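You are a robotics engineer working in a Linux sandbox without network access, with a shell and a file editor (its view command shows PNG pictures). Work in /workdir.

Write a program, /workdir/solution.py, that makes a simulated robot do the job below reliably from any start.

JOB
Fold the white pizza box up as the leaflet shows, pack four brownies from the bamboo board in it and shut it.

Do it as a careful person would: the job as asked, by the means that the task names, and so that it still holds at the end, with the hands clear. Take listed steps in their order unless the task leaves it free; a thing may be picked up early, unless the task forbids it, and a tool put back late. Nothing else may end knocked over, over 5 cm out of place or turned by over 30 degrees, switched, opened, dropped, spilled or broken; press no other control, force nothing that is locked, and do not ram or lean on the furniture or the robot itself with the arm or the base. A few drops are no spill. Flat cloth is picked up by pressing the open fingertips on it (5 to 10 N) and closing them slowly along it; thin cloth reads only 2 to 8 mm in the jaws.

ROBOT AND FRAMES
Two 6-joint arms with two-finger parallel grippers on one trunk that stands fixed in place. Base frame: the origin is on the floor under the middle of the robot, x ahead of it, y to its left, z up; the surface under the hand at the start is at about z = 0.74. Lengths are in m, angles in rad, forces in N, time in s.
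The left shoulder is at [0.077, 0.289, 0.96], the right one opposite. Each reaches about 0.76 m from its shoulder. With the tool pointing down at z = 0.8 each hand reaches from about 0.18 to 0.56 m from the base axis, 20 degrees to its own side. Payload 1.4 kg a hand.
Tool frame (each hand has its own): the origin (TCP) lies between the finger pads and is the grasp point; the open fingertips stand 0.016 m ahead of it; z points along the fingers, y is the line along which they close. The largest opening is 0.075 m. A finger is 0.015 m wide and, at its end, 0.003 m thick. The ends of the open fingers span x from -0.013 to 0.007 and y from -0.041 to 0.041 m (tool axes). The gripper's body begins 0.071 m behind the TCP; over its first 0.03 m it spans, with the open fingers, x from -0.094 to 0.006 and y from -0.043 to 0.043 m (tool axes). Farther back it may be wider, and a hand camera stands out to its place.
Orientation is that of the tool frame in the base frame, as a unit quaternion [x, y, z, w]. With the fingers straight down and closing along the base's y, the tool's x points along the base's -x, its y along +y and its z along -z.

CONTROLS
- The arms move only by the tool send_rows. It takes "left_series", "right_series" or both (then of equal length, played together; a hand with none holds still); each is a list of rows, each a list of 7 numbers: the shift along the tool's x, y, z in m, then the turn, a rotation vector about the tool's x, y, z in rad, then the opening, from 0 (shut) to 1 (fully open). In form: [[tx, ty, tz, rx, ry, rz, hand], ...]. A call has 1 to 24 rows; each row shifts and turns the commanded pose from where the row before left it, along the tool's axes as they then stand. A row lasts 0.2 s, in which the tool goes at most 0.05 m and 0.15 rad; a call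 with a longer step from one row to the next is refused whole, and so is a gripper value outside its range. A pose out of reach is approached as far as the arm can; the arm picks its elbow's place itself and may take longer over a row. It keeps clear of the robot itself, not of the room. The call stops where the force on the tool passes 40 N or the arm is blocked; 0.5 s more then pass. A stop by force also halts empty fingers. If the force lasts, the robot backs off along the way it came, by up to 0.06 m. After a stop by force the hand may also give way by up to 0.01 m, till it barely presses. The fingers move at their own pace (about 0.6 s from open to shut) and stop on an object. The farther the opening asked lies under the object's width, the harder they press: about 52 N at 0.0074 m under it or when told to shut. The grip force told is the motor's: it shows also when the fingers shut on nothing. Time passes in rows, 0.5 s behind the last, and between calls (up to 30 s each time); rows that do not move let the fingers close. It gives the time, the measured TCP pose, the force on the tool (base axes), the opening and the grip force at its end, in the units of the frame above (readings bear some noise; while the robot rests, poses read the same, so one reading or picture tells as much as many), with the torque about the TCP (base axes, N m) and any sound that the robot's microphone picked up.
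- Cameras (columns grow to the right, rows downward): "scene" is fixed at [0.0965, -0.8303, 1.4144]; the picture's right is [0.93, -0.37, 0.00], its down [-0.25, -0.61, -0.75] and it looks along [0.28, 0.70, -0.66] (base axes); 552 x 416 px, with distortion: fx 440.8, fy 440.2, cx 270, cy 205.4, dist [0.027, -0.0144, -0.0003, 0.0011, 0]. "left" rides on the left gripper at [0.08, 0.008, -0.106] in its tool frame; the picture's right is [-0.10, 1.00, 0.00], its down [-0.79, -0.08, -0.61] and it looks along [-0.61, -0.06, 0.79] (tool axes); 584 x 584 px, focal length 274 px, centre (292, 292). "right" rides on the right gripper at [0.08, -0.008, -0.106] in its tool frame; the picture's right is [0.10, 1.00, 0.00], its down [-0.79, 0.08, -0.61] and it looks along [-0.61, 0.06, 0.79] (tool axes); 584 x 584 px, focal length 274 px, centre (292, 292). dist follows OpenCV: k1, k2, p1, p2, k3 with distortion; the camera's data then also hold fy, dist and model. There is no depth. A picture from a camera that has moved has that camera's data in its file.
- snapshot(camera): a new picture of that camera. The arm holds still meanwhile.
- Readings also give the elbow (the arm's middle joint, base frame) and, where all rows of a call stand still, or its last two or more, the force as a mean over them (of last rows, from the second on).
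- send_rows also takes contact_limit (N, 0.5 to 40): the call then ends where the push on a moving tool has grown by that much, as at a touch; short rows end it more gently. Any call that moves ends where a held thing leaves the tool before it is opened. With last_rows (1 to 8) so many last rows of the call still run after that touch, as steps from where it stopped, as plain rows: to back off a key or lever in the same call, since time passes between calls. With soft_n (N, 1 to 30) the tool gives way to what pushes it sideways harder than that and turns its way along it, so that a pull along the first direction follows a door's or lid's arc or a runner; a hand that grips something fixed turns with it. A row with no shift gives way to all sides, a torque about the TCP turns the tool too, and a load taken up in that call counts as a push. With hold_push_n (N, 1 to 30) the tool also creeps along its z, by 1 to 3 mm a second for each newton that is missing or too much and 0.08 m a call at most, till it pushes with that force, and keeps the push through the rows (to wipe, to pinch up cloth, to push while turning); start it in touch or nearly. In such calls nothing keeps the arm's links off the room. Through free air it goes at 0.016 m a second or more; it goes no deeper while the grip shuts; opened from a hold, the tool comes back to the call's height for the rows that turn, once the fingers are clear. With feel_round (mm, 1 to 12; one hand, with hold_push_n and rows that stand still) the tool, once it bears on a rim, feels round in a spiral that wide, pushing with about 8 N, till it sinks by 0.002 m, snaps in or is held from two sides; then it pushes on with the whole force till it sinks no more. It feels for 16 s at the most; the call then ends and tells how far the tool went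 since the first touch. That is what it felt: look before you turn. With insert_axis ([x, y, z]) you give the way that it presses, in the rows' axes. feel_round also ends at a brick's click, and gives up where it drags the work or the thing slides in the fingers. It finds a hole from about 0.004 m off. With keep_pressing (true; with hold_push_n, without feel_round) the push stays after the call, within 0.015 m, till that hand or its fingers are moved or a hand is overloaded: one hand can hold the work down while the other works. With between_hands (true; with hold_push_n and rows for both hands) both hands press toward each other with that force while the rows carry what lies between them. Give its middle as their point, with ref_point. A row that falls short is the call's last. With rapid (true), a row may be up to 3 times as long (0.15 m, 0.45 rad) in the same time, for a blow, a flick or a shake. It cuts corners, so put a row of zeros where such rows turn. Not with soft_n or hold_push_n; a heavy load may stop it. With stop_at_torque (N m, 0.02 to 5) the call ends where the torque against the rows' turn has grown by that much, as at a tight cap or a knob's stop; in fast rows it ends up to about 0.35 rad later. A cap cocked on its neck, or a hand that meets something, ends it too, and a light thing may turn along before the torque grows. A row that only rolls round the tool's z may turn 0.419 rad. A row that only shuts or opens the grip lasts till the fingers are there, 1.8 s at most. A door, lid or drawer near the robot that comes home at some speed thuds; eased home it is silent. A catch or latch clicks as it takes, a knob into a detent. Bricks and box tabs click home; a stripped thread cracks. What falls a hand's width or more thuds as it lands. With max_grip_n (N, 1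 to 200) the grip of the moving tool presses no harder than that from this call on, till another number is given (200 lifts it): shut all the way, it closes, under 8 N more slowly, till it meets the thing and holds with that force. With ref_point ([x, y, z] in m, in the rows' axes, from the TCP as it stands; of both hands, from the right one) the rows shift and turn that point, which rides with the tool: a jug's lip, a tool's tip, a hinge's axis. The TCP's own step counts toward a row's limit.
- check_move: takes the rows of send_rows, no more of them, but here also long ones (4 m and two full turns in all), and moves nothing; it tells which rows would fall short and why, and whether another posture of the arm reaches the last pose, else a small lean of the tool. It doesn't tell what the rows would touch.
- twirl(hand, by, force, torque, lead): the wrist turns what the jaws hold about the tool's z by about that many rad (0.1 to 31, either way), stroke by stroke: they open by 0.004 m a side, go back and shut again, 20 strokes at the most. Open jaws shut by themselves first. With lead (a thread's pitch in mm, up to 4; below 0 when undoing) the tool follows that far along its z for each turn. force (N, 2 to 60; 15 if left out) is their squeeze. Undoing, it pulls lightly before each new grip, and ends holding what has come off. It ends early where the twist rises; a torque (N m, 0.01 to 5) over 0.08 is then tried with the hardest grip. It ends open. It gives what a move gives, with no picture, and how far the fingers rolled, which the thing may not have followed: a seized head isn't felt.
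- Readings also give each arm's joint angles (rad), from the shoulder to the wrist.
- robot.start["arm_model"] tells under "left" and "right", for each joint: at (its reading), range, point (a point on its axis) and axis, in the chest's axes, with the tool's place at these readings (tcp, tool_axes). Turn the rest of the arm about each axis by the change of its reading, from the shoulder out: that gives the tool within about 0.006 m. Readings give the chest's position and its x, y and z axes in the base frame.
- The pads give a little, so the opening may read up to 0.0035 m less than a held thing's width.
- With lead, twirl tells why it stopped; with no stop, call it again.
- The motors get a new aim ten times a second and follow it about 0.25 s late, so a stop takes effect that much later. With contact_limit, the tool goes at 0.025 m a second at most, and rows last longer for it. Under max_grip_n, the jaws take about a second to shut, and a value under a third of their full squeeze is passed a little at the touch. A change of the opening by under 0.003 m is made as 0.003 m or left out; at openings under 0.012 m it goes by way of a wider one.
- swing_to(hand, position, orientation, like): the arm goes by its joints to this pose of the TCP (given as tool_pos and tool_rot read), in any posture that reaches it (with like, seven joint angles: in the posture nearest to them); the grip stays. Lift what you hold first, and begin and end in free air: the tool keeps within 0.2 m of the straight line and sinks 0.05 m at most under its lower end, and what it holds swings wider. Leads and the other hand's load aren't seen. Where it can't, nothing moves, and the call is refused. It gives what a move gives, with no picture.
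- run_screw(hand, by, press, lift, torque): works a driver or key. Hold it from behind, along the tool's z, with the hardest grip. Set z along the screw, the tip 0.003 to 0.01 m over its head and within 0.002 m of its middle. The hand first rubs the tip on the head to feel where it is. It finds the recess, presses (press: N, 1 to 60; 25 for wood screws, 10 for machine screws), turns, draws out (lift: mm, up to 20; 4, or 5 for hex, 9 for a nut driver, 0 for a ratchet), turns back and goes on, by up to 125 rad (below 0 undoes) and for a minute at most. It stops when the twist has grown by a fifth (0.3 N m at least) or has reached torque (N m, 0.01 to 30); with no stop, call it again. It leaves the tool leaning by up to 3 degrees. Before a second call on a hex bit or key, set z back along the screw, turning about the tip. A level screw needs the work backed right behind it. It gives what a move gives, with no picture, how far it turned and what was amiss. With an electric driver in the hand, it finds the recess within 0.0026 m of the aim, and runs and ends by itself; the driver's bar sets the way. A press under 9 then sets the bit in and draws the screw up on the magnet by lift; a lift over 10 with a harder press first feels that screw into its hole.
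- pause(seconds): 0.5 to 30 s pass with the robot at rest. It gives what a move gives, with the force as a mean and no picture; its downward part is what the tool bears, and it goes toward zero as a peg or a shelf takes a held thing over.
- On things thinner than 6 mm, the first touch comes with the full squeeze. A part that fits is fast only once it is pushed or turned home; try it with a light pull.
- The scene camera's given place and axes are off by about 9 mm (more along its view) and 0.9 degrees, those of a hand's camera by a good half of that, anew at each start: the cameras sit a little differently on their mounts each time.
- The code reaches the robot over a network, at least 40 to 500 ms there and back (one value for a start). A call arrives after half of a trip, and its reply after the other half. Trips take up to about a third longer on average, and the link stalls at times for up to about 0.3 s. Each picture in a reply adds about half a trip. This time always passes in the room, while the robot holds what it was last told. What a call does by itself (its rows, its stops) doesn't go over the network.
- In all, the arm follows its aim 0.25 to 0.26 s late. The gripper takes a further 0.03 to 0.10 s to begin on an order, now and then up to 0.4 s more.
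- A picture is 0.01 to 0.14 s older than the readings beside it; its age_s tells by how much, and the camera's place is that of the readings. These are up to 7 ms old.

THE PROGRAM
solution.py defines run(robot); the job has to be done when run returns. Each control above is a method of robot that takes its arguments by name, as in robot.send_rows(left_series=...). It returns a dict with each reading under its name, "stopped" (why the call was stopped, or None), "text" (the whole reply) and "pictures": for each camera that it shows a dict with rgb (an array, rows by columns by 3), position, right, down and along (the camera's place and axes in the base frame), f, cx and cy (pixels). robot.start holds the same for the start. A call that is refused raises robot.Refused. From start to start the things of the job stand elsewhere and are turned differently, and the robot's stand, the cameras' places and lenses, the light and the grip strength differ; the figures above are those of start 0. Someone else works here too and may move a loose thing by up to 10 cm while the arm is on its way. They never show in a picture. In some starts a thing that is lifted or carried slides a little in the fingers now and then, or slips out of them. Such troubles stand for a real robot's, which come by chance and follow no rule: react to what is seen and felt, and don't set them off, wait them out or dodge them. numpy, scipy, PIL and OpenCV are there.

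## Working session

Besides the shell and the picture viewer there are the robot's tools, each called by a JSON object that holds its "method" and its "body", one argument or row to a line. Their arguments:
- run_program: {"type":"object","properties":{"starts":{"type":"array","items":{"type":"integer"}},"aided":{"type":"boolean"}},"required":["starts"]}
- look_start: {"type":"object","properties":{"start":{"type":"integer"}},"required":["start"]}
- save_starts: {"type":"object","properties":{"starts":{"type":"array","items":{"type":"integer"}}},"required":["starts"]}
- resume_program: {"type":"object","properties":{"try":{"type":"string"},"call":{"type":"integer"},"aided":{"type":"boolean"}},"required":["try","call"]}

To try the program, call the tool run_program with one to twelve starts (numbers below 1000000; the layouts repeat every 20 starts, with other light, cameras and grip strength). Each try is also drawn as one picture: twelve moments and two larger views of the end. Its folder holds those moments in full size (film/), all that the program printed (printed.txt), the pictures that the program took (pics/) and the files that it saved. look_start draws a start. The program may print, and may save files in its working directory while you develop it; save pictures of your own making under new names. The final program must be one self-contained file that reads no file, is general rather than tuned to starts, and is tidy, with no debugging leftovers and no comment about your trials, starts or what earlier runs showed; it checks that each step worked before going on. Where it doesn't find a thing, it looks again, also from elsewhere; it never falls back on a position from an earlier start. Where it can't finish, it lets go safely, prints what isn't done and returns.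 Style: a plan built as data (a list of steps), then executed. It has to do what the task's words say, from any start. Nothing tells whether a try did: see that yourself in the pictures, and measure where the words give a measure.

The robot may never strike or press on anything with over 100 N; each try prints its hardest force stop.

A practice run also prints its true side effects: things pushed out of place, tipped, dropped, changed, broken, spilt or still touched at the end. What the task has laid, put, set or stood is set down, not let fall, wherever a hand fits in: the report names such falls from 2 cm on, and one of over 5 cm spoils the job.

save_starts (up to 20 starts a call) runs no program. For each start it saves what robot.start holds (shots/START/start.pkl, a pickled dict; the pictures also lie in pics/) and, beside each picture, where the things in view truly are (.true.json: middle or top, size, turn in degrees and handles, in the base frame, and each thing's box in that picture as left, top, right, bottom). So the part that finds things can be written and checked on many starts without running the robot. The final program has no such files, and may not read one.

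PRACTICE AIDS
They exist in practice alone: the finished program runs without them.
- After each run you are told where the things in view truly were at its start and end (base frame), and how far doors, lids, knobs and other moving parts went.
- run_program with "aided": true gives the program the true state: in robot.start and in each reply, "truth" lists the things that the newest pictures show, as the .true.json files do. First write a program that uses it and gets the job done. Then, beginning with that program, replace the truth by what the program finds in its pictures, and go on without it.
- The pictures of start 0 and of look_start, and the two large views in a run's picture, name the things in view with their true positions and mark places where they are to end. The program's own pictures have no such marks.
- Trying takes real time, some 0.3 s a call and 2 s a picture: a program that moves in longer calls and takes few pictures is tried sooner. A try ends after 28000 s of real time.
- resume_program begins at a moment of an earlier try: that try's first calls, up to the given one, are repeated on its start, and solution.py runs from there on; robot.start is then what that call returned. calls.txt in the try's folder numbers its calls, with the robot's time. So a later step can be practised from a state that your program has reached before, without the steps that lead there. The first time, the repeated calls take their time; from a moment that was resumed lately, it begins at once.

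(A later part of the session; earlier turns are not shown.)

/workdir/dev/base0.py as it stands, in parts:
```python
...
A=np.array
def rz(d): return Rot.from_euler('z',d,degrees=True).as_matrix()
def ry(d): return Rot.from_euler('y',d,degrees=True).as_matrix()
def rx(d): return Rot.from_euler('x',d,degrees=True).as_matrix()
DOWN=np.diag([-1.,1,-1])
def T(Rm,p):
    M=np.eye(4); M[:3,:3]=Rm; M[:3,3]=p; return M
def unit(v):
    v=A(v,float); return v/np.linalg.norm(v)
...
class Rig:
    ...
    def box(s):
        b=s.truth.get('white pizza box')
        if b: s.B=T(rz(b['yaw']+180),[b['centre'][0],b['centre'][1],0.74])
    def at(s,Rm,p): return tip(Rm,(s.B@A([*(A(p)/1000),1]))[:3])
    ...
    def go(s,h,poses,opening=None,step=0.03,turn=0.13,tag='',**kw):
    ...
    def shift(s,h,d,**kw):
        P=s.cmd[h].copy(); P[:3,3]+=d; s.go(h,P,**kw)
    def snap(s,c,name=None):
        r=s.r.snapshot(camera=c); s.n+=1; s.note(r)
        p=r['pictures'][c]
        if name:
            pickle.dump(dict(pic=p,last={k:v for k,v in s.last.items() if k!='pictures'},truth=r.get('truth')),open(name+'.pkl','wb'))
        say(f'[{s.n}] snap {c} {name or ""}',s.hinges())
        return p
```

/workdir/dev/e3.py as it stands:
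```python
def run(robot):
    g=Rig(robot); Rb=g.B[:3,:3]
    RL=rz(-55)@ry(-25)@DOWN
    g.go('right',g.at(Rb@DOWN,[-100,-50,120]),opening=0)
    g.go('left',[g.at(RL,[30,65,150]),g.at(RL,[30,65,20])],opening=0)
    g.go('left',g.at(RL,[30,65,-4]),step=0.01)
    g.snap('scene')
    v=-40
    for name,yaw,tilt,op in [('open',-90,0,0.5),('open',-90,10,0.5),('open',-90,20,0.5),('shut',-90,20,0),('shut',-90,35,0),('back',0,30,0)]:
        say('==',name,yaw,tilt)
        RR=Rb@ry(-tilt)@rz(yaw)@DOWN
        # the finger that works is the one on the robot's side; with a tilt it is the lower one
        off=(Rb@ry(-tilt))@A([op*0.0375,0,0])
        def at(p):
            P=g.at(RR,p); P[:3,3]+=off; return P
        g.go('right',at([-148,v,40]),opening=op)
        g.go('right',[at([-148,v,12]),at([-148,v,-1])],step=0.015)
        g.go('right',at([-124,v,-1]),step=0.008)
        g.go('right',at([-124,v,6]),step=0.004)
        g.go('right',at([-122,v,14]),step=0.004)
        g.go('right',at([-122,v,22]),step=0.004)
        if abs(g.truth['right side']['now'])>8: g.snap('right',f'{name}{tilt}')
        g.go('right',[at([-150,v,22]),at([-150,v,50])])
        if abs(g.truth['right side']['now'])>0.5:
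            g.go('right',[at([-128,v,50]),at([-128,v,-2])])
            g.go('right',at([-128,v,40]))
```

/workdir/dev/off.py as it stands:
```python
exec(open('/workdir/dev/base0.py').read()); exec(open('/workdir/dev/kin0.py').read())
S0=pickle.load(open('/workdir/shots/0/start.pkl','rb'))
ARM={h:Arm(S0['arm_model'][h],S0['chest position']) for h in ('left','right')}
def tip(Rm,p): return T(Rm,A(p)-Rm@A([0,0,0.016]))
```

```bash
cd /workdir; cat $(ls -d runs/* | tail -1)/log.txt | sed 's/ box\[397, -187, 741\] 178.0 0//'
```

```text
[1]  r tip(-99.8,-49.5,120.1) err(0,0,0) rot(0,0,0) F(2,1,0) w0 |  
[2]  l tip(31.0,64.4,20.8) err(1,-1,1) rot(0,0,0) F(-0,-0,1) w0 |  
[3]  l tip(29.1,65.6,6.1) err(-1,1,10) rot(0,0,0) F(-3,3,18) w0 |  
[4] snap scene  
== open -90 0
[5]  r tip(-129.1,-40.3,39.2) err(0,-0,-1) rot(-0,0,0) F(1,-0,-0) w38 |  
[6]  r tip(-129.5,-39.8,0.8) err(-0,0,2) rot(0,0,0) F(-4,-5,24) w38 |  
[7]  r tip(-128.3,-39.8,2.6) err(-22,0,3) rot(1,5,0) F(-6,-7,30) w37 |  
[8]  r tip(-110.3,-39.8,5.5) err(-5,0,-1) rot(0,1,0) F(1,-1,1) w38 |  
[9]  r tip(-102.9,-39.4,12.9) err(0,0,-1) rot(0,0,0) F(-0,-1,-0) w38 |  
[10]  r tip(-102.7,-39.3,21.4) err(1,1,-1) rot(0,0,0) F(1,0,-1) w38 |  
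[11]  r tip(-130.8,-40.2,49.4) err(1,-0,-1) rot(0,0,0) F(1,-0,-2) w38 |  
== open -90 10
[12]  r tip(-129.1,-39.9,43.3) err(1,-0,0) rot(0,0,0) F(0,0,1) w38 |  
[13]  r tip(-129.1,-39.0,3.0) err(0,1,1) rot(0,0,0) F(-0,0,2) w38 |  
[14]  r tip(-128.0,-38.9,0.6) err(-21,1,-2) rot(1,5,1) F(-6,-4,26) w38 |  
[15]  r tip(-109.2,-39.6,7.5) err(-3,0,-2) rot(0,1,0) F(1,-0,-1) w38 |  
[16]  r tip(-103.6,-39.7,16.3) err(-0,0,-1) rot(0,0,-0) F(-0,0,-1) w38 |  
[17]  r tip(-103.1,-40.3,24.5) err(0,-0,-1) rot(0,0,-0) F(1,-0,-1) w38 |  
[18]  r tip(-131.7,-40.4,54.0) err(-0,-0,1) rot(0,0,0) F(-0,-0,-2) w38 |  
== open -90 20
[19]  r tip(-129.5,-40.3,46.9) err(1,-0,1) rot(-0,0,0) F(2,-1,-0) w38 |  
[20]  r tip(-130.6,-40.3,5.6) err(-0,-0,0) rot(0,0,0) F(-3,-2,8) w38 |  ['stopped in row 3 (right hand): the force on the tool passed its limit at 67 N (the readings are from after the']
[21]  r tip(-130.6,-40.2,4.8) err(-24,-0,-0) rot(0,2,1) F(-5,-8,22) w38 |  box[397, -187, 742] 178.0 0 ['stopped in row 3 (right hand): the force on the tool passed its limit at 49 N (the readings are from after the']
[22]  r tip(-108.1,-39.9,10.9) err(-2,0,-1) rot(0,0,-0) F(-1,0,-2) w38 |  box[397, -187, 742] 178.0 0 
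[23]  r tip(-104.1,-40.4,19.4) err(0,-0,-1) rot(-0,0,-0) F(0,-0,-1) w38 |  box[397, -187, 742] 178.0 0 
[24]  r tip(-104.6,-39.8,26.9) err(-0,0,-2) rot(-0,0,-0) F(2,-0,-2) w38 |  box[397, -187, 742] 178.0 0 
[25]  r tip(-133.2,-37.9,55.0) err(-1,2,-1) rot(-0,0,-0) F(-0,-1,-1) w38 |  box[397, -187, 742] 178.0 0 
== shut -90 20
[26]  r tip(-148.7,-37.9,39.6) err(-1,2,-0) rot(0,0,0) F(0,0,1) w0 |  box[397, -187, 742] 178.0 0 
[27]  r tip(-148.9,-40.1,-1.7) err(-1,-0,-1) rot(0,0,-0) F(-2,-0,5) w0 |  box[397, -187, 742] 178.0 0 
[28]  r tip(-148.1,-39.4,-1.6) err(-24,1,-1) rot(0,0,0) F(-3,-3,8) w0 |  box[397, -187, 742] 178.0 0 ['stopped in row 2 (right hand): the force on the tool passed its limit at 50 N (the readings are from after the']
[29]  r tip(-124.4,-39.6,6.2) err(-0,0,0) rot(0,0,-0) F(-1,1,-0) w0 |  box[397, -187, 742] 178.0 0 
[30]  r tip(-122.1,-40.6,14.0) err(0,-1,0) rot(0,0,-0) F(0,0,-1) w0 |  box[397, -187, 742] 178.0 0 
[31]  r tip(-122.0,-40.1,21.9) err(0,-0,-0) rot(0,0,0) F(0,0,-1) w0 |  box[397, -187, 742] 178.0 0 
[32]  r tip(-149.7,-41.0,49.9) err(0,-1,-0) rot(0,0,0) F(0,-1,-1) w0 |  box[397, -187, 742] 178.0 0 
== shut -90 35
[33]  r tip(-149.7,-40.2,45.4) err(1,-0,7) rot(0,9,0) F(-1,-1,1) w0 |  box[397, -187, 742] 178.0 0 ['right hand out of reach, approached as far as the arm can: row 2 (row 2: joint 3 at its end (1 is at the shoul']
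[34]  r tip(-149.8,-40.4,45.0) err(0,-0,47) rot(0,9,0) F(0,-0,-0) w0 |  box[397, -187, 742] 178.0 0 ['right hand out of reach, approached as far as the arm can: row 1 (row 1: joint 3 at its end (1 is at the shoul']
[35]  r tip(-147.9,-39.5,43.8) err(-22,0,46) rot(0,9,0) F(0,-0,1) w0 |  box[397, -187, 742] 178.0 0 ['right hand out of reach, approached as far as the arm can: row 1 (row 1: joint 3 at its end (1 is at the shoul']
[36]  r tip(-144.2,-39.0,43.0) err(-18,1,38) rot(-0,9,0) F(1,-0,0) w0 |  box[397, -187, 742] 178.0 0 ['right hand out of reach, approached as far as the arm can: row 2 (row 2: joint 3 at its end (1 is at the shoul']
[37]  r tip(-140.5,-37.9,40.8) err(-17,2,28) rot(-0,8,0) F(-1,0,2) w0 |  box[397, -187, 742] 178.0 0 ['right hand out of reach, approached as far as the arm can: row 2 (row 2: joint 3 at its end (1 is at the shoul']
[38]  r tip(-130.0,-36.6,37.7) err(-6,4,17) rot(-0,6,-0) F(-1,-0,1) w0 |  box[397, -187, 742] 178.0 0 ['right hand out of reach, approached as far as the arm can: row 5 (row 5: joint 3 at its end (1 is at the shoul']
[39]  r tip(-129.9,-36.2,37.8) err(22,4,-11) rot(-1,6,-0) F(0,-0,-0) w0 |  box[397, -187, 742] 178.0 0 ['right hand out of reach, approached as far as the arm can: row 1 (row 1: joint 3 at its end (1 is at the shoul']
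== back 0 30
[40]  r tip(-133.3,-37.6,38.6) err(15,3,-1) rot(33,-1,-59) F(-0,-0,0) w0 |  box[397, -187, 742] 178.0 0 ["right hand out of reach, approached as far as the arm can: row 4 (row 4: the arm would meet the robot's body; "]
[41]  r tip(-133.2,-37.6,38.7) err(15,3,40) rot(33,-1,-59) F(-2,-0,-0) w0 |  box[397, -187, 742] 178.0 0 ["right hand out of reach, approached as far as the arm can: row 1 (row 1: the arm would meet the robot's body; "]
[42]  r tip(-133.2,-37.6,38.7) err(-9,3,40) rot(33,-1,-59) F(-1,-1,0) w0 |  box[397, -187, 742] 178.0 0 ["right hand out of reach, approached as far as the arm can: row 1 (row 1: the arm would meet the robot's body; "]
[43]  r tip(-133.2,-37.6,38.7) err(-9,3,33) rot(33,-1,-59) F(-0,-0,0) w0 |  box[397, -187, 742] 178.0 0 ["right hand out of reach, approached as far as the arm can: row 1 (row 1: the arm would meet the robot's body; "]
[44]  r tip(-133.2,-37.6,38.7) err(-11,3,25) rot(33,-1,-59) F(-0,0,-0) w0 |  box[397, -187, 742] 178.0 0 ["right hand out of reach, approached as far as the arm can: row 1 (row 1: the arm would meet the robot's body; "]
[45]  r tip(-133.1,-37.5,38.7) err(-11,3,17) rot(33,-1,-59) F(-0,0,1) w0 |  box[397, -187, 742] 178.0 0 ["right hand out of reach, approached as far as the arm can: row 1 (row 1: the arm would meet the robot's body; "]
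[46]  r tip(-133.1,-37.5,38.7) err(17,3,-11) rot(33,-1,-59) F(-2,0,1) w0 |  box[397, -187, 742] 178.0 0 ["right hand out of reach, approached as far as the arm can: row 1 (row 1: the arm would meet the robot's body; "]
```

```bash
cd /workdir; cat > dev/vis0.py <<'EOF'
CARD=0.003
def _mirror(poly): return [(-u,v) for u,v in poly][::-1]
def _blank():
    """name: (parent, point on the crease, crease axis, outline, indices of outline edges that are creases); mm, flat."""
    side=[(86.5,-88.2),(135,-88.2),(135,88.2),(86.5,88.2)]
    fear=[(88.6,88.2),(133.8,88.2),(133.8,127),(123.5,146.7),(87.4,146.7)]
    bear=[(88.6,-88.2),(87.4,-142.3),(123.5,-142.3),(133.8,-123),(133.8,-88.2)]
    wing=[(81.2,-145.5),(81.2,-307.5),(119,-295),(119,-190),(108,-166),(100,-156),(91,-149.5)]
    P={'base':(None,(0,0),(1,0),[(-86.5,-91.5),(86.5,-91.5),(86.5,91.5),(-86.5,91.5)],(0,1,2,3)),
       'far':('base',(86.5,0),(0,-1),side,(0,2,3)),
       'near':('base',(-86.5,0),(0,1),_mirror(side),(0,2,3)),
       'far front ear':('far',(0,88.2),(1,0),fear,(0,)),
       'near front ear':('near',(0,88.2),(1,0),_mirror(fear),(3,)),
       'far back ear':('far',(0,-88.2),(-1,0),bear,(4,)),
       'near back ear':('near',(0,-88.2),(-1,0),_mirror(bear),(4,)),
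       'front':('base',(0,91.5),(1,0),[(-86.5,91.5),(86.5,91.5),(86.5,139.7),(-86.5,139.7)],(0,2)),
       'rim':('front',(0,139.7),(1,0),[(-84,139.7),(84,139.7),(84,146.5),(-84,146.5)],(0,2)),
       'inner':('rim',(0,146.5),(1,0),[(-84,146.5),(84,146.5),(81.5,191),(-81.5,191)],(0,2)),
       'back':('base',(0,-91.5),(-1,0),[(-86.5,-140),(86.5,-140),(86.5,-91.5),(-86.5,-91.5)],(0,2)),
       'lid':('back',(0,-140),(-1,0),[(-81.2,-313.4),(81.2,-313.4),(81.2,-140),(-81.2,-140)],(0,1,2,3)),
       'far wing':('lid',(81.2,0),(0,-1),wing,(0,)),
       'near wing':('lid',(-81.2,0),(0,1),_mirror(wing),(5,)),
       'flap':('lid',(0,-313.4),(-1,0),[(-63.5,-351.5),(63.5,-351.5),(76,-313.4),(-76,-313.4)],(2,))}
    return P
BLANK=_blank(); NAMES=list(BLANK)
EXTRA=[('inner',[(-31,191),(31,191)][::-1]),('inner',[(64,193.8),(32,193.8)]),('inner',[(-32,193.8),(-64,193.8)]),('inner',[(81.5,191),(66,191)]),('inner',[(-66,191),(-81.5,191)])]
for sg in (1,-1):
    a,b=sorted((sg*30,sg*66))
    EXTRA+=[('base',[(b,82.5),(a,82.5)]),('base',[(a,87),(b,87)]),('base',[(a,82.5),(a,87)]),('base',[(b,87),(b,82.5)])]
def panel_frames(ang):
    F={}
    for n,(par,p,ax,_,_) in BLANK.items():
        if par is None: F[n]=np.eye(4); continue
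        Rm=cv2.Rodrigues(A([*ax,0.])*np.radians(ang.get(n,0)))[0]; c=A([p[0]/1000,p[1]/1000,CARD/2])
        F[n]=F[par]@T(Rm,c-Rm@c)
    return F
def _samples(step=3.0):
    pts=[];nrm=[];own=[];seg=[]
    segs=[(n,poly[i],poly[(i+1)%len(poly)]) for n,(_,_,_,poly,cr) in BLANK.items() for i in range(len(poly)) if i not in cr]+[(n,*e) for n,e in EXTRA]
    for j,(n,a,b) in enumerate(segs):
        a=A(a,float);b=A(b,float);L=np.linalg.norm(b-a);k=max(1,int((L-3)/step));d=(b-a)/L
        for t in (np.arange(k)+.5)/k:
            pts.append(a+d*(1.5+t*(L-3)));nrm.append([d[1],-d[0]]);own.append(NAMES.index(n));seg.append(j)
    return A(pts)/1000,A(nrm),A(own),A(seg),segs
S_PT,S_N,S_OWN,S_SEG,SEGS=_samples()
def cam_pose(p): return T(np.linalg.qr(A([p['right'],p['down'],p['along']]).T)[0]*np.sign(np.diag(np.linalg.qr(A([p['right'],p['down'],p['along']]).T)[1])),p['position'])
def to_pixels(p,X):
    x=X[...,0]/X[...,2]; y=X[...,1]/X[...,2]
    if p.get('dist') is not None:
        k1,k2,p1,p2,k3=p['dist']; r=np.minimum(x*x+y*y,1.5); q=1+k1*r+k2*r*r+k3*r**3
        x,y=x*q+2*p1*x*y+p2*(r+2*x*x),y*q+p1*(r+2*y*y)+2*p2*x*y
    return np.stack([p['f']*x+p['cx']-.5,p.get('fy',p['f'])*y+p['cy']-.5],-1)
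def xf(M,X): return X@M[:3,:3].T+M[:3,3]
def ray_hits(F,eye,X,grow=0.0):
    """For each panel: ray parameter (1 at X) where eye->X crosses it, nan where it does not."""
    out=np.full((len(NAMES),len(X)),np.nan)
    for i,n in enumerate(NAMES):
        Mi=np.linalg.inv(F[n]); e=xf(Mi,eye); d=xf(Mi,X)-e
        t=(CARD/2-e[2])/np.where(np.abs(d[:,2])<1e-9,1e-9,d[:,2]); q=e[:2]+t[:,None]*d[:,:2]
        poly=A(BLANK[n][3])/1000; ed=np.roll(poly,-1,0)-poly; ed/=np.linalg.norm(ed,axis=1)[:,None]
        ins=((ed[None,:,0]*(q[:,None,1]-poly[None,:,1])-ed[None,:,1]*(q[:,None,0]-poly[None,:,0]))>-grow).all(1)&(t>0)
        out[i,ins]=t[ins]
    return out
def edge_points(C,ang):
    """Outline samples on the faces that look at the camera C (box frame): points, outward steps, seen?, over card?"""
    F=panel_frames(ang); eye=C[:3,3]; X=np.zeros((len(S_PT),3)); N=X.copy(); face=np.zeros(len(X))
    for i,n in enumerate(NAMES):
        m=S_OWN==i; e=xf(np.linalg.inv(F[n]),eye); z=CARD if e[2]>CARD/2 else 0.
        X[m]=xf(F[n],np.c_[S_PT[m],np.full(m.sum(),z)]); N[m]=np.c_[S_N[m],np.zeros(m.sum())]@F[n][:3,:3].T
        face[m]=abs(e[2]-z)/np.linalg.norm(X[m]-eye,axis=1)
    dist=np.linalg.norm(X-eye,axis=1)
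    h=ray_hits(F,eye,X,0.001); h[S_OWN,np.arange(len(X))]=np.nan
    seen=~((h-1)*dist<-0.001).any(0)&(face>0.12)
    h=ray_hits(F,eye,X+N*0.003); h[S_OWN,np.arange(len(X))]=np.nan
    return X,N,seen,np.isfinite(h).any(0),F
def ancestors(n):
    return [] if n is None or n=='base' else [n]+ancestors(BLANK[n][0])
def prepare(p):
    rgb=cv2.GaussianBlur(p['rgb'].astype(np.float32),(0,0),0.7)
    p['blue']=np.log(rgb[...,2]+12); p['chroma']=np.log((rgb[...,2]+6)/(rgb[...,0]+6))
    v=rgb.max(2); p['dark']=cv2.dilate(cv2.morphologyEx((v<0.30*np.percentile(v,90)).astype(np.uint8),cv2.MORPH_OPEN,np.ones((6,6),np.uint8)),np.ones((7,7),np.uint8)).astype(np.float32)
def look(im,uv): return cv2.remap(im,uv[...,0].astype(np.float32),uv[...,1].astype(np.float32),cv2.INTER_LINEAR,borderMode=cv2.BORDER_REPLICATE)
def fit(p,C0,ang0,free={},sig=(0.012,0.06),reach=(28,20,14,9,6,4,3,3),pivot=None,debug=False):
    """Camera pose in the box frame (and the hinge angles in free: name -> sigma) from the card's outline."""
    if 'blue' not in p: prepare(p)
    C=C0.copy(); ang=dict(ang0); H,W=p['blue'].shape; fr=list(free); x=np.zeros(6+len(fr))
    prior=1/A([sig[0]]*3+[sig[1]]*3+[np.radians(free[k]) for k in fr]); pivot=C0[:3,3] if pivot is None else pivot
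    for R_ in reach:
        X,N,seen,over,F=edge_points(C,ang); Ci=np.linalg.inv(C); Xc=xf(Ci,X)
        uv=to_pixels(p,Xc); 
        tan=to_pixels(p,xf(Ci,X+1e-4*A([F[NAMES[o]][:3,:3]@[-n[1],n[0],0] for o,n in zip(S_OWN,S_N)])))-uv
        n2=np.c_[tan[:,1],-tan[:,0]]; n2/=np.linalg.norm(n2,axis=1)[:,None]+1e-12
        n2*=np.sign(((to_pixels(p,xf(Ci,X+1e-4*N))-uv)*n2).sum(1))[:,None]
        ok=seen&(Xc[:,2]>0.03)&(uv>3).all(1)&(uv[:,0]<W-4)&(uv[:,1]<H-4)
        i=np.flatnonzero(ok)
        if len(i)<10: return None
        s=np.arange(-R_-1,R_+1.01,0.5); line=uv[i,None]+s[None,:,None]*n2[i,None]
        t2=np.c_[-n2[i,1],n2[i,0]][:,None]
        b=(look(p['blue'],line)+look(p['blue'],line+t2*1.5)+look(p['blue'],line-t2*1.5))/3; g=(b[:,:-4]-b[:,4:]); dk=look(p['dark'],line)[:,2:-2]>0; s=s[2:-2]
        g=np.where(dk,0,g); sc=np.minimum(g,0.35+0.1*g)*np.exp(-0.5*(s/(R_*0.9))**2)
        k=np.clip(sc.argmax(1),1,len(s)-2); r=np.arange(len(i))
        den=g[r,k-1]-2*g[r,k]+g[r,k+1]; off=s[k]+np.clip(0.5*(g[r,k-1]-g[r,k+1])/np.where(den<-1e-6,den,-1),-1,1)*0.5
        good=(g[r,k]>0.08)&~dk[r,k-1]&~dk[r,k+1]&(k>1)&(k<len(s)-2); w0=good*np.where(over[i],0.4,1.)
        z=Xc[i,2]; gp=np.c_[n2[i]*p['f']/z[:,None],-(n2[i]*Xc[i,:2]).sum(1)*p['f']/z**2]@C[:3,:3].T
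        J=[-gp,-np.cross(X[i]-pivot-x[:3],gp)]
        for kname in fr:
            par,pp,ax=BLANK[kname][:3]; a3=F[kname][:3,:3]@[*ax,0]; c=xf(F[kname],A([pp[0]/1000,pp[1]/1000,CARD/2]))
            m=A([kname in ancestors(n) for n in NAMES])[S_OWN[i]]
            J.append((m*(np.cross(a3,X[i]-c)*gp).sum(1))[:,None])
        J=np.hstack(J); dx=np.zeros(len(x))
        for it in range(6):
            res=off-J@dx; c=max(0.7,R_/3*0.75**it); w=w0/(1+(res/c)**2)**2*0.25/max(1,c/1.0)**2
            Hm=J.T@(J*w[:,None])+np.diag(prior**2); dx=np.linalg.solve(Hm,J.T@(w*off)-prior**2*x)
        x+=dx; Rm=cv2.Rodrigues(x[3:6])[0]; C=T(Rm@C0[:3,:3],pivot+x[:3]+Rm@(C0[:3,3]-pivot))
        for j,kname in enumerate(fr): ang[kname]=ang0.get(kname,0)+np.degrees(x[6+j])
    res=off-J@dx; inl=good&(np.abs(res)<1.5); vis=~dk[:,len(s)//2]
    return dict(C=C,ang=ang,n=int(inl.sum()),of=int(vis.sum()),rms=float(np.sqrt(np.mean(res[inl]**2))) if inl.any() else 9,cov=np.linalg.inv(Hm),i=i,res=res,good=good,inl=inl,scale=z/p['f'],uv=uv[i],x=x)
def overlay(p,C,ang,r=None,k=2):
    im=cv2.resize(p['rgb'],None,fx=k,fy=k,interpolation=cv2.INTER_CUBIC)
    X,N,seen,over,F=edge_points(C,ang); Xc=xf(np.linalg.inv(C),X); uv=to_pixels(p,Xc)
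    col={} if r is None else dict(zip(r['i'],r['inl']))
    for j in np.flatnonzero(seen&(Xc[:,2]>0.02)):
        if np.abs(uv[j]).max()<2000: cv2.circle(im,tuple(np.round((uv[j]+.5)*k-.5).astype(int).tolist()),1,(0,200,0) if col.get(j) else (255,0,0),-1)
    return im
EOF
cat >> dev/off.py <<'EOF'
exec(open('/workdir/dev/vis0.py').read())
def load(f): return pickle.load(open(f,'rb'))
def sheet(ims,cols,name='tmp/a.png',scale=1):
    h=max(i.shape[0] for i in ims); w=max(i.shape[1] for i in ims); rows=-(-len(ims)//cols)
    W=np.zeros((h*rows,w*cols,3),np.uint8)
    for i,m in enumerate(ims): W[(i//cols)*h:(i//cols)*h+m.shape[0],(i%cols)*w:(i%cols)*w+m.shape[1]]=m
    if scale!=1: W=cv2.resize(W,None,fx=scale,fy=scale,interpolation=cv2.INTER_AREA if scale<1 else cv2.INTER_CUBIC)
    Image.fromarray(W).save('/workdir/'+name)
EOF
python3 -c "
exec(open('dev/off.py').read())
B=T(rz(-2.3),[0.3967,-0.1866,0.74]); ims=[]; acc={}
for n in ['g0','g1','g2','g3','g4','g5','g6','f0s']:
    d=load(f'runs/003_start0/{n}.pkl'); p=d['pic']; C0=np.linalg.inv(B)@cam_pose(p)
    r=fit(p,C0,{})
    print(n,r['n'],r['of'],round(r['rms'],2),r['x'][:3]*1000,np.degrees(r['x'][3:6]))
    ims.append(overlay(p,r['C'],{},r)[:620])
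    if n!='f0s':
      for j,e,g,sc in zip(r['i'],r['res'],r['good'],r['scale']):
        if g: acc.setdefault(S_SEG[j],[]).append(e*sc*1000)
for j,v in sorted(acc.items()):
    if abs(np.median(v))>0.25: print(SEGS[j],len(v),np.round(np.median(v),2))
sheet([ims[k] for k in (0,1,3,6)],2,scale=0.8)
"
```

```text
g0 322 374 0.57 [-4.0376  5.2275 -9.2979] [-0.3846 -2.6044  1.7509]
g1 237 299 0.51 [ 5.2474  1.0415 -4.6904] [-0.5258 -0.3552  1.918 ]
g2 205 222 0.58 [ 5.0773 -1.9828 -8.7682] [ 0.0376 -0.4878  2.2692]
g3 216 234 0.51 [-4.9962  4.3357 -9.8334] [ 0.0086 -2.832   2.6251]
g4 202 222 0.45 [ -1.8408   4.4623 -12.0064] [ 0.345  -2.4208  2.5521]
g5 228 316 0.6 [-3.0878  4.8866 -6.9855] [-0.2869 -2.0903  1.5898]
g6 214 294 0.57 [  1.6211  -2.3271 -10.0718] [ 0.5706 -1.5481  2.4315]
f0s 539 660 0.55 [ 0.7141 20.9645 -6.6296] [-1.8341 -1.0899  0.2613]
('near', (-135, 88.2), (-135, -88.2)) 17 -0.26
('far front ear', (87.4, 146.7), (88.6, 88.2)) 44 -1.66
('near front ear', (-87.4, 146.7), (-123.5, 146.7)) 21 0.29
('far back ear', (88.6, -88.2), (87.4, -142.3)) 73 -0.96
('far back ear', (87.4, -142.3), (123.5, -142.3)) 33 1.99
('far back ear', (123.5, -142.3), (133.8, -123)) 24 -0.7
('far back ear', (133.8, -123), (133.8, -88.2)) 49 -1.41
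('near back ear', (-133.8, -88.2), (-133.8, -123)) 1 -1.53
('near back ear', (-133.8, -123), (-123.5, -142.3)) 6 -0.3
('near back ear', (-87.4, -142.3), (-88.6, -88.2)) 26 -1.12
('front', (86.5, 91.5), (86.5, 139.7)) 53 1.15
('rim', (84, 139.7), (84, 146.5)) 2 0.33
('rim', (-84, 146.5), (-84, 139.7)) 1 0.27
('inner', (84, 146.5), (81.5, 191)) 42 0.48
('far wing', (81.2, -307.5), (119, -295)) 25 -1.56
('far wing', (119, -295), (119, -190)) 124 0.37
('far wing', (108, -166), (100, -156)) 15 -0.86
('far wing', (91, -149.5), (81.2, -145.5)) 10 -0.32
('near wing', (-100, -156), (-108, -166)) 3 -0.32
('near wing', (-108, -166), (-119, -190)) 12 0.42
('near wing', (-119, -295), (-81.2, -307.5)) 3 -1.44
('inner', (64, 193.8), (32, 193.8)) 27 0.34
('base', (30, 87), (66, 87)) 46 0.51
('base', (30, 82.5), (30, 87)) 4 -0.3
('base', (-66, 82.5), (-66, 87)) 3 0.75
('base', (-30, 87), (-30, 82.5)) 3 -0.68
```

View /workdir/tmp/a.png

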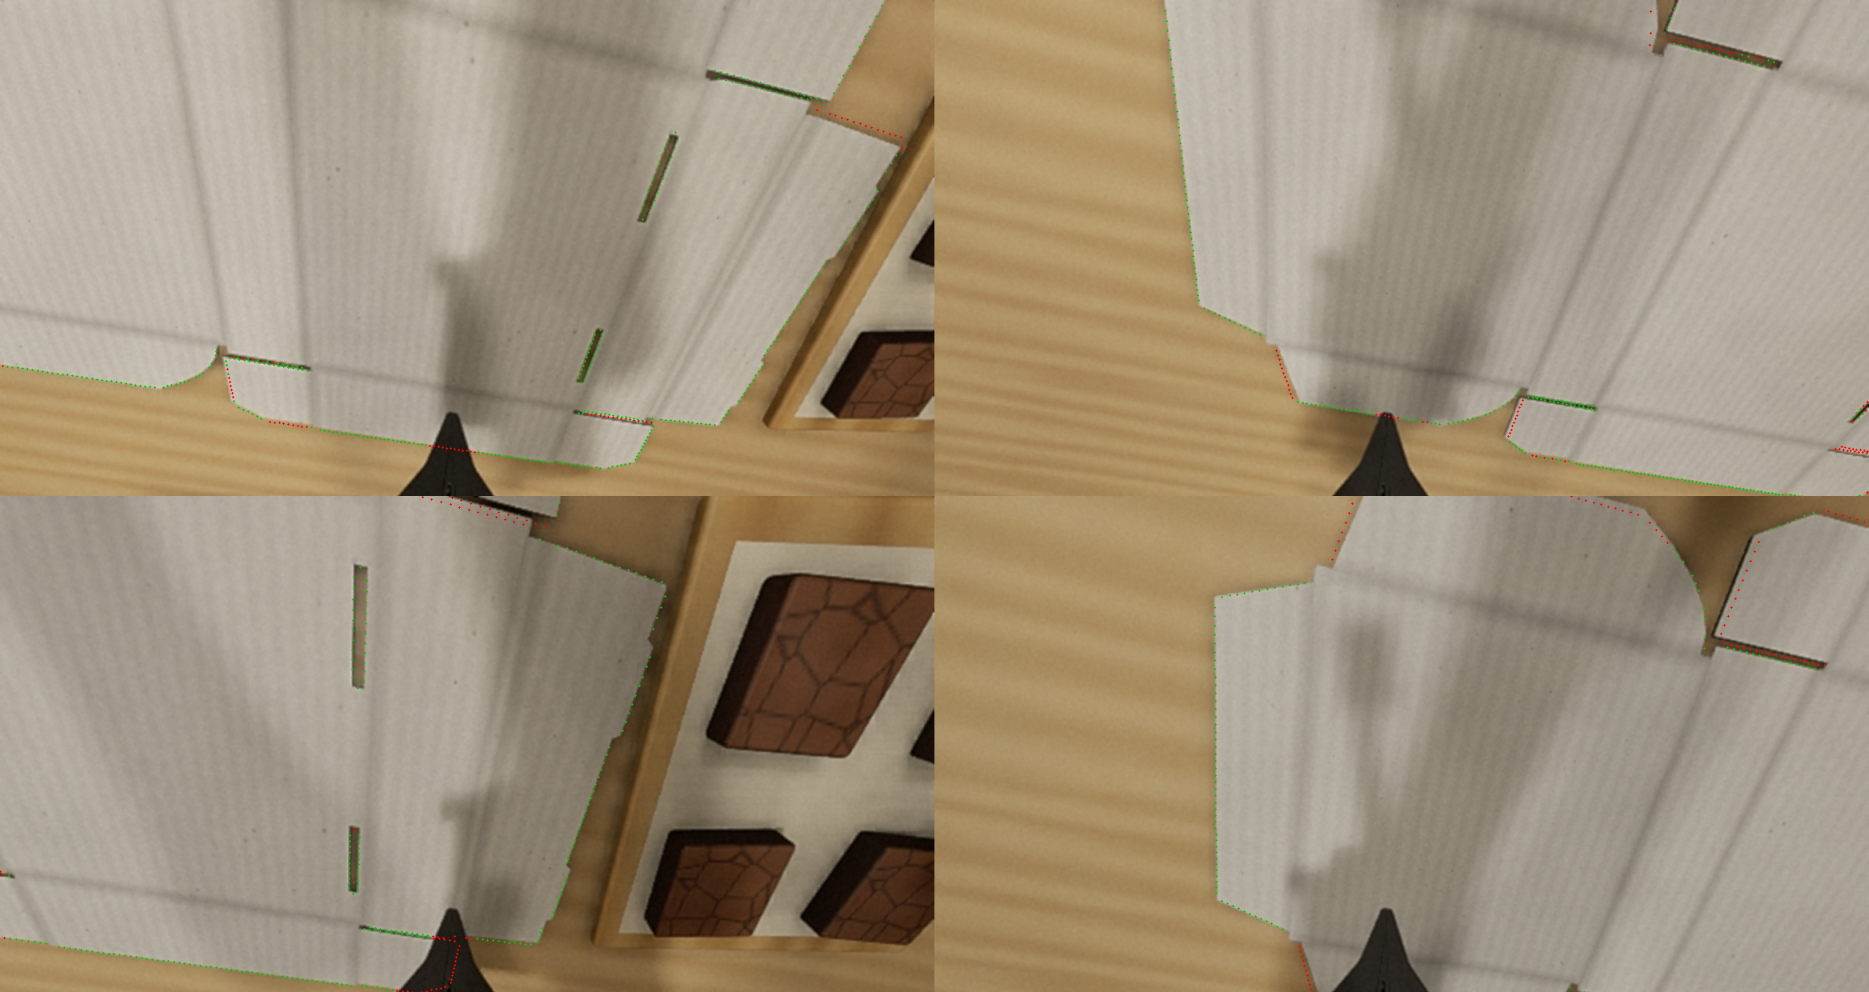

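```bash
cd /workdir; cat > dev/geo_fit.py <<'EOF'
exec(open('dev/off.py').read())
import json
from scipy.optimize import least_squares
from scipy.sparse import lil_matrix
def true_box(i):
    th={}
    for c in ['scene','left','right']:
        for x in json.load(open(f'shots/{i}/pics/000_{c}.true.json'))['things']: th[x['name'].replace('white pizza box ','')]=x
    src=[];dst=[]
    for n,k,q in [('white pizza box','centre',(0,0)),('left side','centre',(110.75,0)),('right side','centre',(-110.75,0)),('left side','pivot',(86.5,0)),('right side','pivot',(-86.5,0)),('inner wall','handles',(0,185.6)),('inner wall','centre',(0,170.1)),('inner wall','pivot',(0,146.4)),('back wall','centre',(0,-115.8)),('back wall','pivot',(0,-91.5)),('front wall','centre',(0,115.7)),('wall top','centre',(0,143.1))]:
        if n in th: src.append(A(q)/1000); dst.append(A(th[n][k]).ravel()[:2])
    src=A(src)@[1,1j]; dst=A(dst)@[1,1j]; z=((dst-dst.mean())*np.conj(src-src.mean())).sum(); z/=abs(z); o=dst.mean()-z*src.mean()
    return T(rz(np.degrees(np.angle(z))),[o.real,o.imag,0.74])
if __name__=='__main__':
  pics=[]
  for n in ['g0','g1','g2','g3','g4','g5','g6']: pics.append((load(f'runs/003_start0/{n}.pkl')['pic'],true_box(0)))
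  for i in range(20):
    S=load(f'shots/{i}/start.pkl')
    for c in ('right','scene'): pics.append((S['pictures'][c],true_box(i)))
  data=[]
  for p,B in pics:
    C0=np.linalg.inv(B)@cam_pose(p); r=fit(p,C0,{},reach=(28,20,14,9,6,5,5))
    if r['n']<0.55*r['of']: print('skip',r['n'],r['of']); continue
    X,N,*_=edge_points(r['C'],{}); Ci=np.linalg.inv(r['C']); i=r['i']
    tan=to_pixels(p,xf(Ci,X[i]+1e-4*np.c_[-S_N[i,1],S_N[i,0],0*i]))-r['uv']; n2=np.c_[tan[:,1],-tan[:,0]]; n2/=np.linalg.norm(n2,axis=1)[:,None]
    n2*=np.sign(((to_pixels(p,xf(Ci,X[i]+1e-4*N[i]))-r['uv'])*n2).sum(1))[:,None]
    m=r['good']; data.append((p,r['C'],i[m],(r['uv']+n2*r['res'][:,None])[m],n2[m]))
  # per-segment end offsets along the normal, shared by mirror twins
  key={}; sid=[]; flip=[]
  for n,a,b in SEGS:
    mir=(a[0]+b[0])<0
    k=((-b[0],b[1]),(-a[0],a[1])) if mir else (tuple(a),tuple(b))
    sid.append(key.setdefault(k,len(key))); flip.append(mir)
  sid=A(sid); flip=A(flip)
  tt=A([np.linalg.norm(S_PT[j]*1000-A(SEGS[S_SEG[j]][1]))/np.linalg.norm(A(SEGS[S_SEG[j]][2])-A(SEGS[S_SEG[j]][1])) for j in range(len(S_PT))]); tt=np.where(flip[S_SEG],1-tt,tt)
  K=len(key)
  def f(x):
    o=x[:2*K].reshape(K,2); d=o[sid[S_SEG],0]*(1-tt)+o[sid[S_SEG],1]*tt
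    X=np.c_[S_PT+S_N*d[:,None]/1000,np.full(len(S_PT),CARD)]; out=[]
    for j,(p,C,i,uv,n2) in enumerate(data):
        y=x[2*K+6*j:2*K+6*j+6]; Cj=T(cv2.Rodrigues(y[3:]/300)[0]@C[:3,:3],C[:3,3]+y[:3]/1000)
        out.append(((to_pixels(p,xf(np.linalg.inv(Cj),X[i]))-uv)*n2).sum(1))
    w=np.full((K,2),0.1); w[key[((135,-88.2),(135,88.2))]]=100; w[key[((64,193.8),(32,193.8))]]=3
    return np.r_[np.concatenate(out),(o*w).ravel(),(o[:,0]-o[:,1])*0.3]
  x0=np.zeros(2*K+6*len(data)); n=len(f(x0)); sp=lil_matrix((n,len(x0))); a=0
  for j,d in enumerate(data):
    m=len(d[2]); sp[a:a+m,2*K+6*j:2*K+6*j+6]=1
    for q,s in enumerate(sid[S_SEG[d[2]]]): sp[a+q,2*s:2*s+2]=1
    a+=m
  sp[a:,:2*K]=1
  x=x0
  from scipy.optimize._numdiff import approx_derivative
  for it in range(12):
    r=f(x); J=approx_derivative(f,x,sparsity=sp,method='2-point',abs_step=1e-3).tocsr(); w=1/(1+(r/0.7)**2); w[a:]=1
    Jw=J.multiply(w[:,None]).tocsr(); x=x-np.linalg.solve((J.T@Jw).toarray()+1e-6*np.eye(len(x)),Jw.T@r)
  print('median abs',np.median(np.abs(f(x)[:a])))
  for k,j in key.items():
    a_,b_=A(k[0]),A(k[1]); d=unit(b_-a_); nn=A([d[1],-d[0]])
    print(k,'->',np.round(a_+nn*x[2*j],1),np.round(b_+nn*x[2*j+1],1))
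EOF
time python3 dev/geo_fit.py
```

```text
skip 207 501
median abs 0.15355469274246145
((135, -88.2), (135, 88.2)) -> [135.  -88.2] [135.   88.2]
((133.8, 88.2), (133.8, 127)) -> [133.1  88.2] [133. 127.]
((133.8, 127), (123.5, 146.7)) -> [133.7 126.9] [123.7 146.8]
((123.5, 146.7), (87.4, 146.7)) -> [123.5 148.2] [ 87.4 148.2]
((87.4, 146.7), (88.6, 88.2)) -> [ 90.5 146.8] [90.6 88.2]
((88.6, -88.2), (87.4, -142.3)) -> [ 90.1 -88.2] [  90.1 -142.4]
((87.4, -142.3), (123.5, -142.3)) -> [  87.4 -144.3] [ 123.5 -144.1]
((123.5, -142.3), (133.8, -123)) -> [ 123.9 -142.5] [ 133.6 -122.9]
((133.8, -123), (133.8, -88.2)) -> [ 133. -123.] [133.1 -88.2]
((86.5, 91.5), (86.5, 139.7)) -> [87.4 91.5] [ 87.6 139.7]
((84, 139.7), (84, 146.5)) -> [ 84.1 139.7] [ 84.1 146.5]
((84, 146.5), (81.5, 191)) -> [ 84.1 146.5] [ 81.2 191. ]
((86.5, -140), (86.5, -91.5)) -> [  86.8 -140. ] [ 86.6 -91.5]
((81.2, -307.5), (119, -295)) -> [  81.2 -307.6] [ 118.3 -292.9]
((119, -295), (119, -190)) -> [ 122.4 -295. ] [ 122.4 -190. ]
((119, -190), (108, -166)) -> [ 121.8 -188.7] [ 109.  -165.5]
((108, -166), (100, -156)) -> [ 108.7 -165.4] [ 100.5 -155.6]
((100, -156), (91, -149.5)) -> [ 100.5 -155.3] [  91.5 -148.8]
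((91, -149.5), (81.2, -145.5)) -> [  91.3 -148.8] [  81.1 -145.8]
((-63.5, -351.5), (63.5, -351.5)) -> [ -63.5 -353.2] [  63.5 -353.3]
((63.5, -351.5), (76, -313.4)) -> [  66.2 -352.4] [  77.6 -313.9]
((31, 191), (-31, 191)) -> [ 31.  192.8] [-31.  192.7]
((64, 193.8), (32, 193.8)) -> [ 64.  195.5] [ 32.  195.6]
((81.5, 191), (66, 191)) -> [ 81.5 192.6] [ 66.  192.8]
((66, 82.5), (30, 82.5)) -> [66.  82.7] [30.  82.7]
((30, 87), (66, 87)) -> [30. 87.] [66.  87.1]
((30, 82.5), (30, 87)) -> [29.5 82.5] [29.5 87. ]
((66, 87), (66, 82.5)) -> [66. 87.] [66.  82.5]
real	0m8.409s
user	0m8.196s
sys	0m0.363s
```

```bash
cd /workdir; python3 - <<'EOF'
s=open('dev/vis0.py').read()
import re
s=s.replace("fear=[(88.6,88.2),(133.8,88.2),(133.8,127),(123.5,146.7),(87.4,146.7)]","fear=[(90.5,88.2),(133,88.2),(133,128.2),(123,148.2),(90.5,148.2)]")
s=s.replace("bear=[(88.6,-88.2),(87.4,-142.3),(123.5,-142.3),(133.8,-123),(133.8,-88.2)]","bear=[(90.1,-88.2),(90.1,-144.2),(123,-144.2),(133,-124.2),(133,-88.2)]")
s=s.replace("wing=[(81.2,-145.5),(81.2,-307.5),(119,-295),(119,-190),(108,-166),(100,-156),(91,-149.5)]","wing=[(81.2,-145.8),(81.2,-307.6),(122.4,-291.3),(122.4,-190),(109,-165.5),(100.5,-155.4),(91.4,-148.8)]")
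s=s.replace("[(-86.5,91.5),(86.5,91.5),(86.5,139.7),(-86.5,139.7)]","[(-87.2,91.5),(87.2,91.5),(87.2,139.7),(-87.2,139.7)]")
s=s.replace("(81.5,191),(-81.5,191)]","(81.2,192.8),(-81.2,192.8)]")
s=s.replace("[(-63.5,-351.5),(63.5,-351.5),(76,-313.4),(-76,-313.4)]","[(-66,-353.3),(66,-353.3),(77.7,-313.4),(-77.7,-313.4)]")
s=s.replace("191","192.8").replace("193.8","195.6").replace("81.5","81.2").replace("82.5","82.7").replace("sg*30","sg*29.7")
s=s.replace("CARD=0.003","CARD=0.0028")
open('dev/vis0.py','w').write(s)
EOF
cat > dev/e4.py <<'EOF'
def run(robot):
    g=Rig(robot); Rb=g.B[:3,:3]
    g.go('left',T(DOWN,[0.3,0.25,0.95]))
    g.go('right',g.at(Rb@DOWN,[20,20,60])); g.snap('right','open')
    g.go('right',g.at(Rb@DOWN,[20,20,60]),opening=0.5); g.snap('right','half')
    g.go('right',g.at(Rb@DOWN,[20,20,60]),opening=0); g.snap('right','shut')
    k=0
    for a,b in [(0,0),(-10,0),(-20,0),(-35,0),(10,0),(20,0),(0,10),(0,25),(0,45),(0,-10),(0,-25),(0,-45),(-25,25),(-25,-25)]:
        RR=Rb@rx(b)@ry(a)@DOWN; p=[60 if a<0 else 40 if a==0 else 0,60]
        g.go('right',[g.at(RR,[*p,30]),g.at(RR,[*p,14])])
        g.go('right',g.at(RR,[*p,-10]),contact_limit=3,step=0.003)
        g.shift('right',[0,0,-0.002])
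        g.snap('right',f't{k:02d}'); k+=1
        g.shift('right',[0,0,0.025])
EOF
cat dev/base0.py dev/e4.py > solution.py
```

```text
(no output)
```

{"method": "run_program", "body": {
  "starts": [0],
  "aided": true
}}

```text
start 0: the program ran to its end; ended at 75 s after 77 calls; force stops 0; side effects: none; picture: runs/006_start0/film.png
truly, at the start (base frame, m): white pizza box middle [0.397, -0.187, 0.741], turned 178.0 degrees; brownie middle [0.341, 0.063, 0.762], turned -86.0 degrees; white pizza box inside top [0.397, -0.188, 0.743], turned 178.0 degrees; brownie middle [0.426, 0.071, 0.762], turned -81.0 degrees; brownie middle [0.417, 0.157, 0.762], turned -88.0 degrees; brownie middle [0.333, 0.148, 0.762], turned -79.0 degrees; bamboo board middle [0.38, 0.11, 0.746], turned -83.0 degrees; white pizza box right side middle [0.286, -0.182, 0.741], turned to 0.0 degrees (shut 90.0, open 0.0); white pizza box front wall middle [0.402, -0.071, 0.741], turned to -0.0 degrees (shut 90.0, open 0.0); white pizza box right front ear middle [0.291, -0.065, 0.741], turned to -0.0 degrees (shut 90.0, open 0.0); white pizza box back wall middle [0.392, -0.302, 0.741], turned to -0.0 degrees (shut 90.0, open 0.0); white pizza box wall top middle [0.403, -0.044, 0.741], turned to -0.0 degrees (shut 90.0, open 0.0); white pizza box right back ear middle [0.282, -0.297, 0.741], turned to 0.0 degrees (shut 90.0, open 0.0); white pizza box left side middle [0.507, -0.191, 0.741], turned to 0.0 degrees (shut 90.0, open 0.0); white pizza box inner wall middle [0.404, -0.017, 0.741], turned to 0.0 degrees (shut 90.0, open 0.0); white pizza box left front ear middle [0.512, -0.074, 0.741], turned to -0.0 degrees (shut 90.0, open 0.0)
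truly, at the end (base frame, m): white pizza box middle [0.398, -0.185, 0.742], turned 177.0 degrees; brownie middle [0.341, 0.063, 0.762], turned -86.0 degrees; white pizza box inside top [0.398, -0.187, 0.743], turned 177.0 degrees; brownie middle [0.426, 0.071, 0.762], turned -81.0 degrees; brownie middle [0.417, 0.157, 0.762], turned -88.0 degrees; brownie middle [0.333, 0.148, 0.762], turned -79.0 degrees; white pizza box front wall middle [0.403, -0.07, 0.742], turned to 0.0 degrees (shut 90.0, open 0.0); white pizza box left front ear middle [0.514, -0.073, 0.742], turned to 0.0 degrees (shut 90.0, open 0.0); white pizza box wall top middle [0.405, -0.042, 0.742], turned to -0.0 degrees (shut 90.0, open 0.0); white pizza box left side middle [0.509, -0.19, 0.742], turned to 0.0 degrees (shut 90.0, open 0.0); white pizza box inner wall middle [0.406, -0.015, 0.742], turned to -0.0 degrees (shut 90.0, open 0.0); white pizza box right front ear middle [0.293, -0.063, 0.742], turned to 0.0 degrees (shut 90.0, open 0.0); white pizza box right side middle [0.288, -0.18, 0.742], turned to 0.0 degrees (shut 90.0, open 0.0); white pizza box back wall middle [0.393, -0.301, 0.741], turned to -0.0 degrees (shut 90.0, open 0.0); white pizza box left back ear middle [0.503, -0.305, 0.742], turned to 0.0 degrees (shut 90.0, open 0.0); bamboo board middle [0.38, 0.11, 0.746], turned -83.0 degrees
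truly, parts that move: white pizza box right side turns from 90 (shut) to 0 (open) degrees: 0 at the start, 0 to 0 on the way, 0 at the end; white pizza box front wall turns from 90 (shut) to 0 (open) degrees: -0 at the start, -0 to -0 on the way, 0 at the end; white pizza box right front ear turns from 90 (shut) to 0 (open) degrees: -0 at the start, -0 to -0 on the way, 0 at the end; white pizza box back wall turns from 90 (shut) to 0 (open) degrees: -0 at the start, -0 to -0 on the way, -0 at the end; white pizza box wall top turns from 90 (shut) to 0 (open) degrees: -0 at the start, -0 to -0 on the way, -0 at the end; white pizza box right back ear turns from 90 (shut) to 0 (open) degrees: 0 at the start, 0 to 0 on the way, 0 at the end; white pizza box left side turns from 90 (shut) to 0 (open) degrees: 0 at the start, 0 to 0 on the way, 0 at the end; white pizza box inner wall turns from 90 (shut) to 0 (open) degrees: 0 at the start, 0 to 0 on the way, -0 at the end
```

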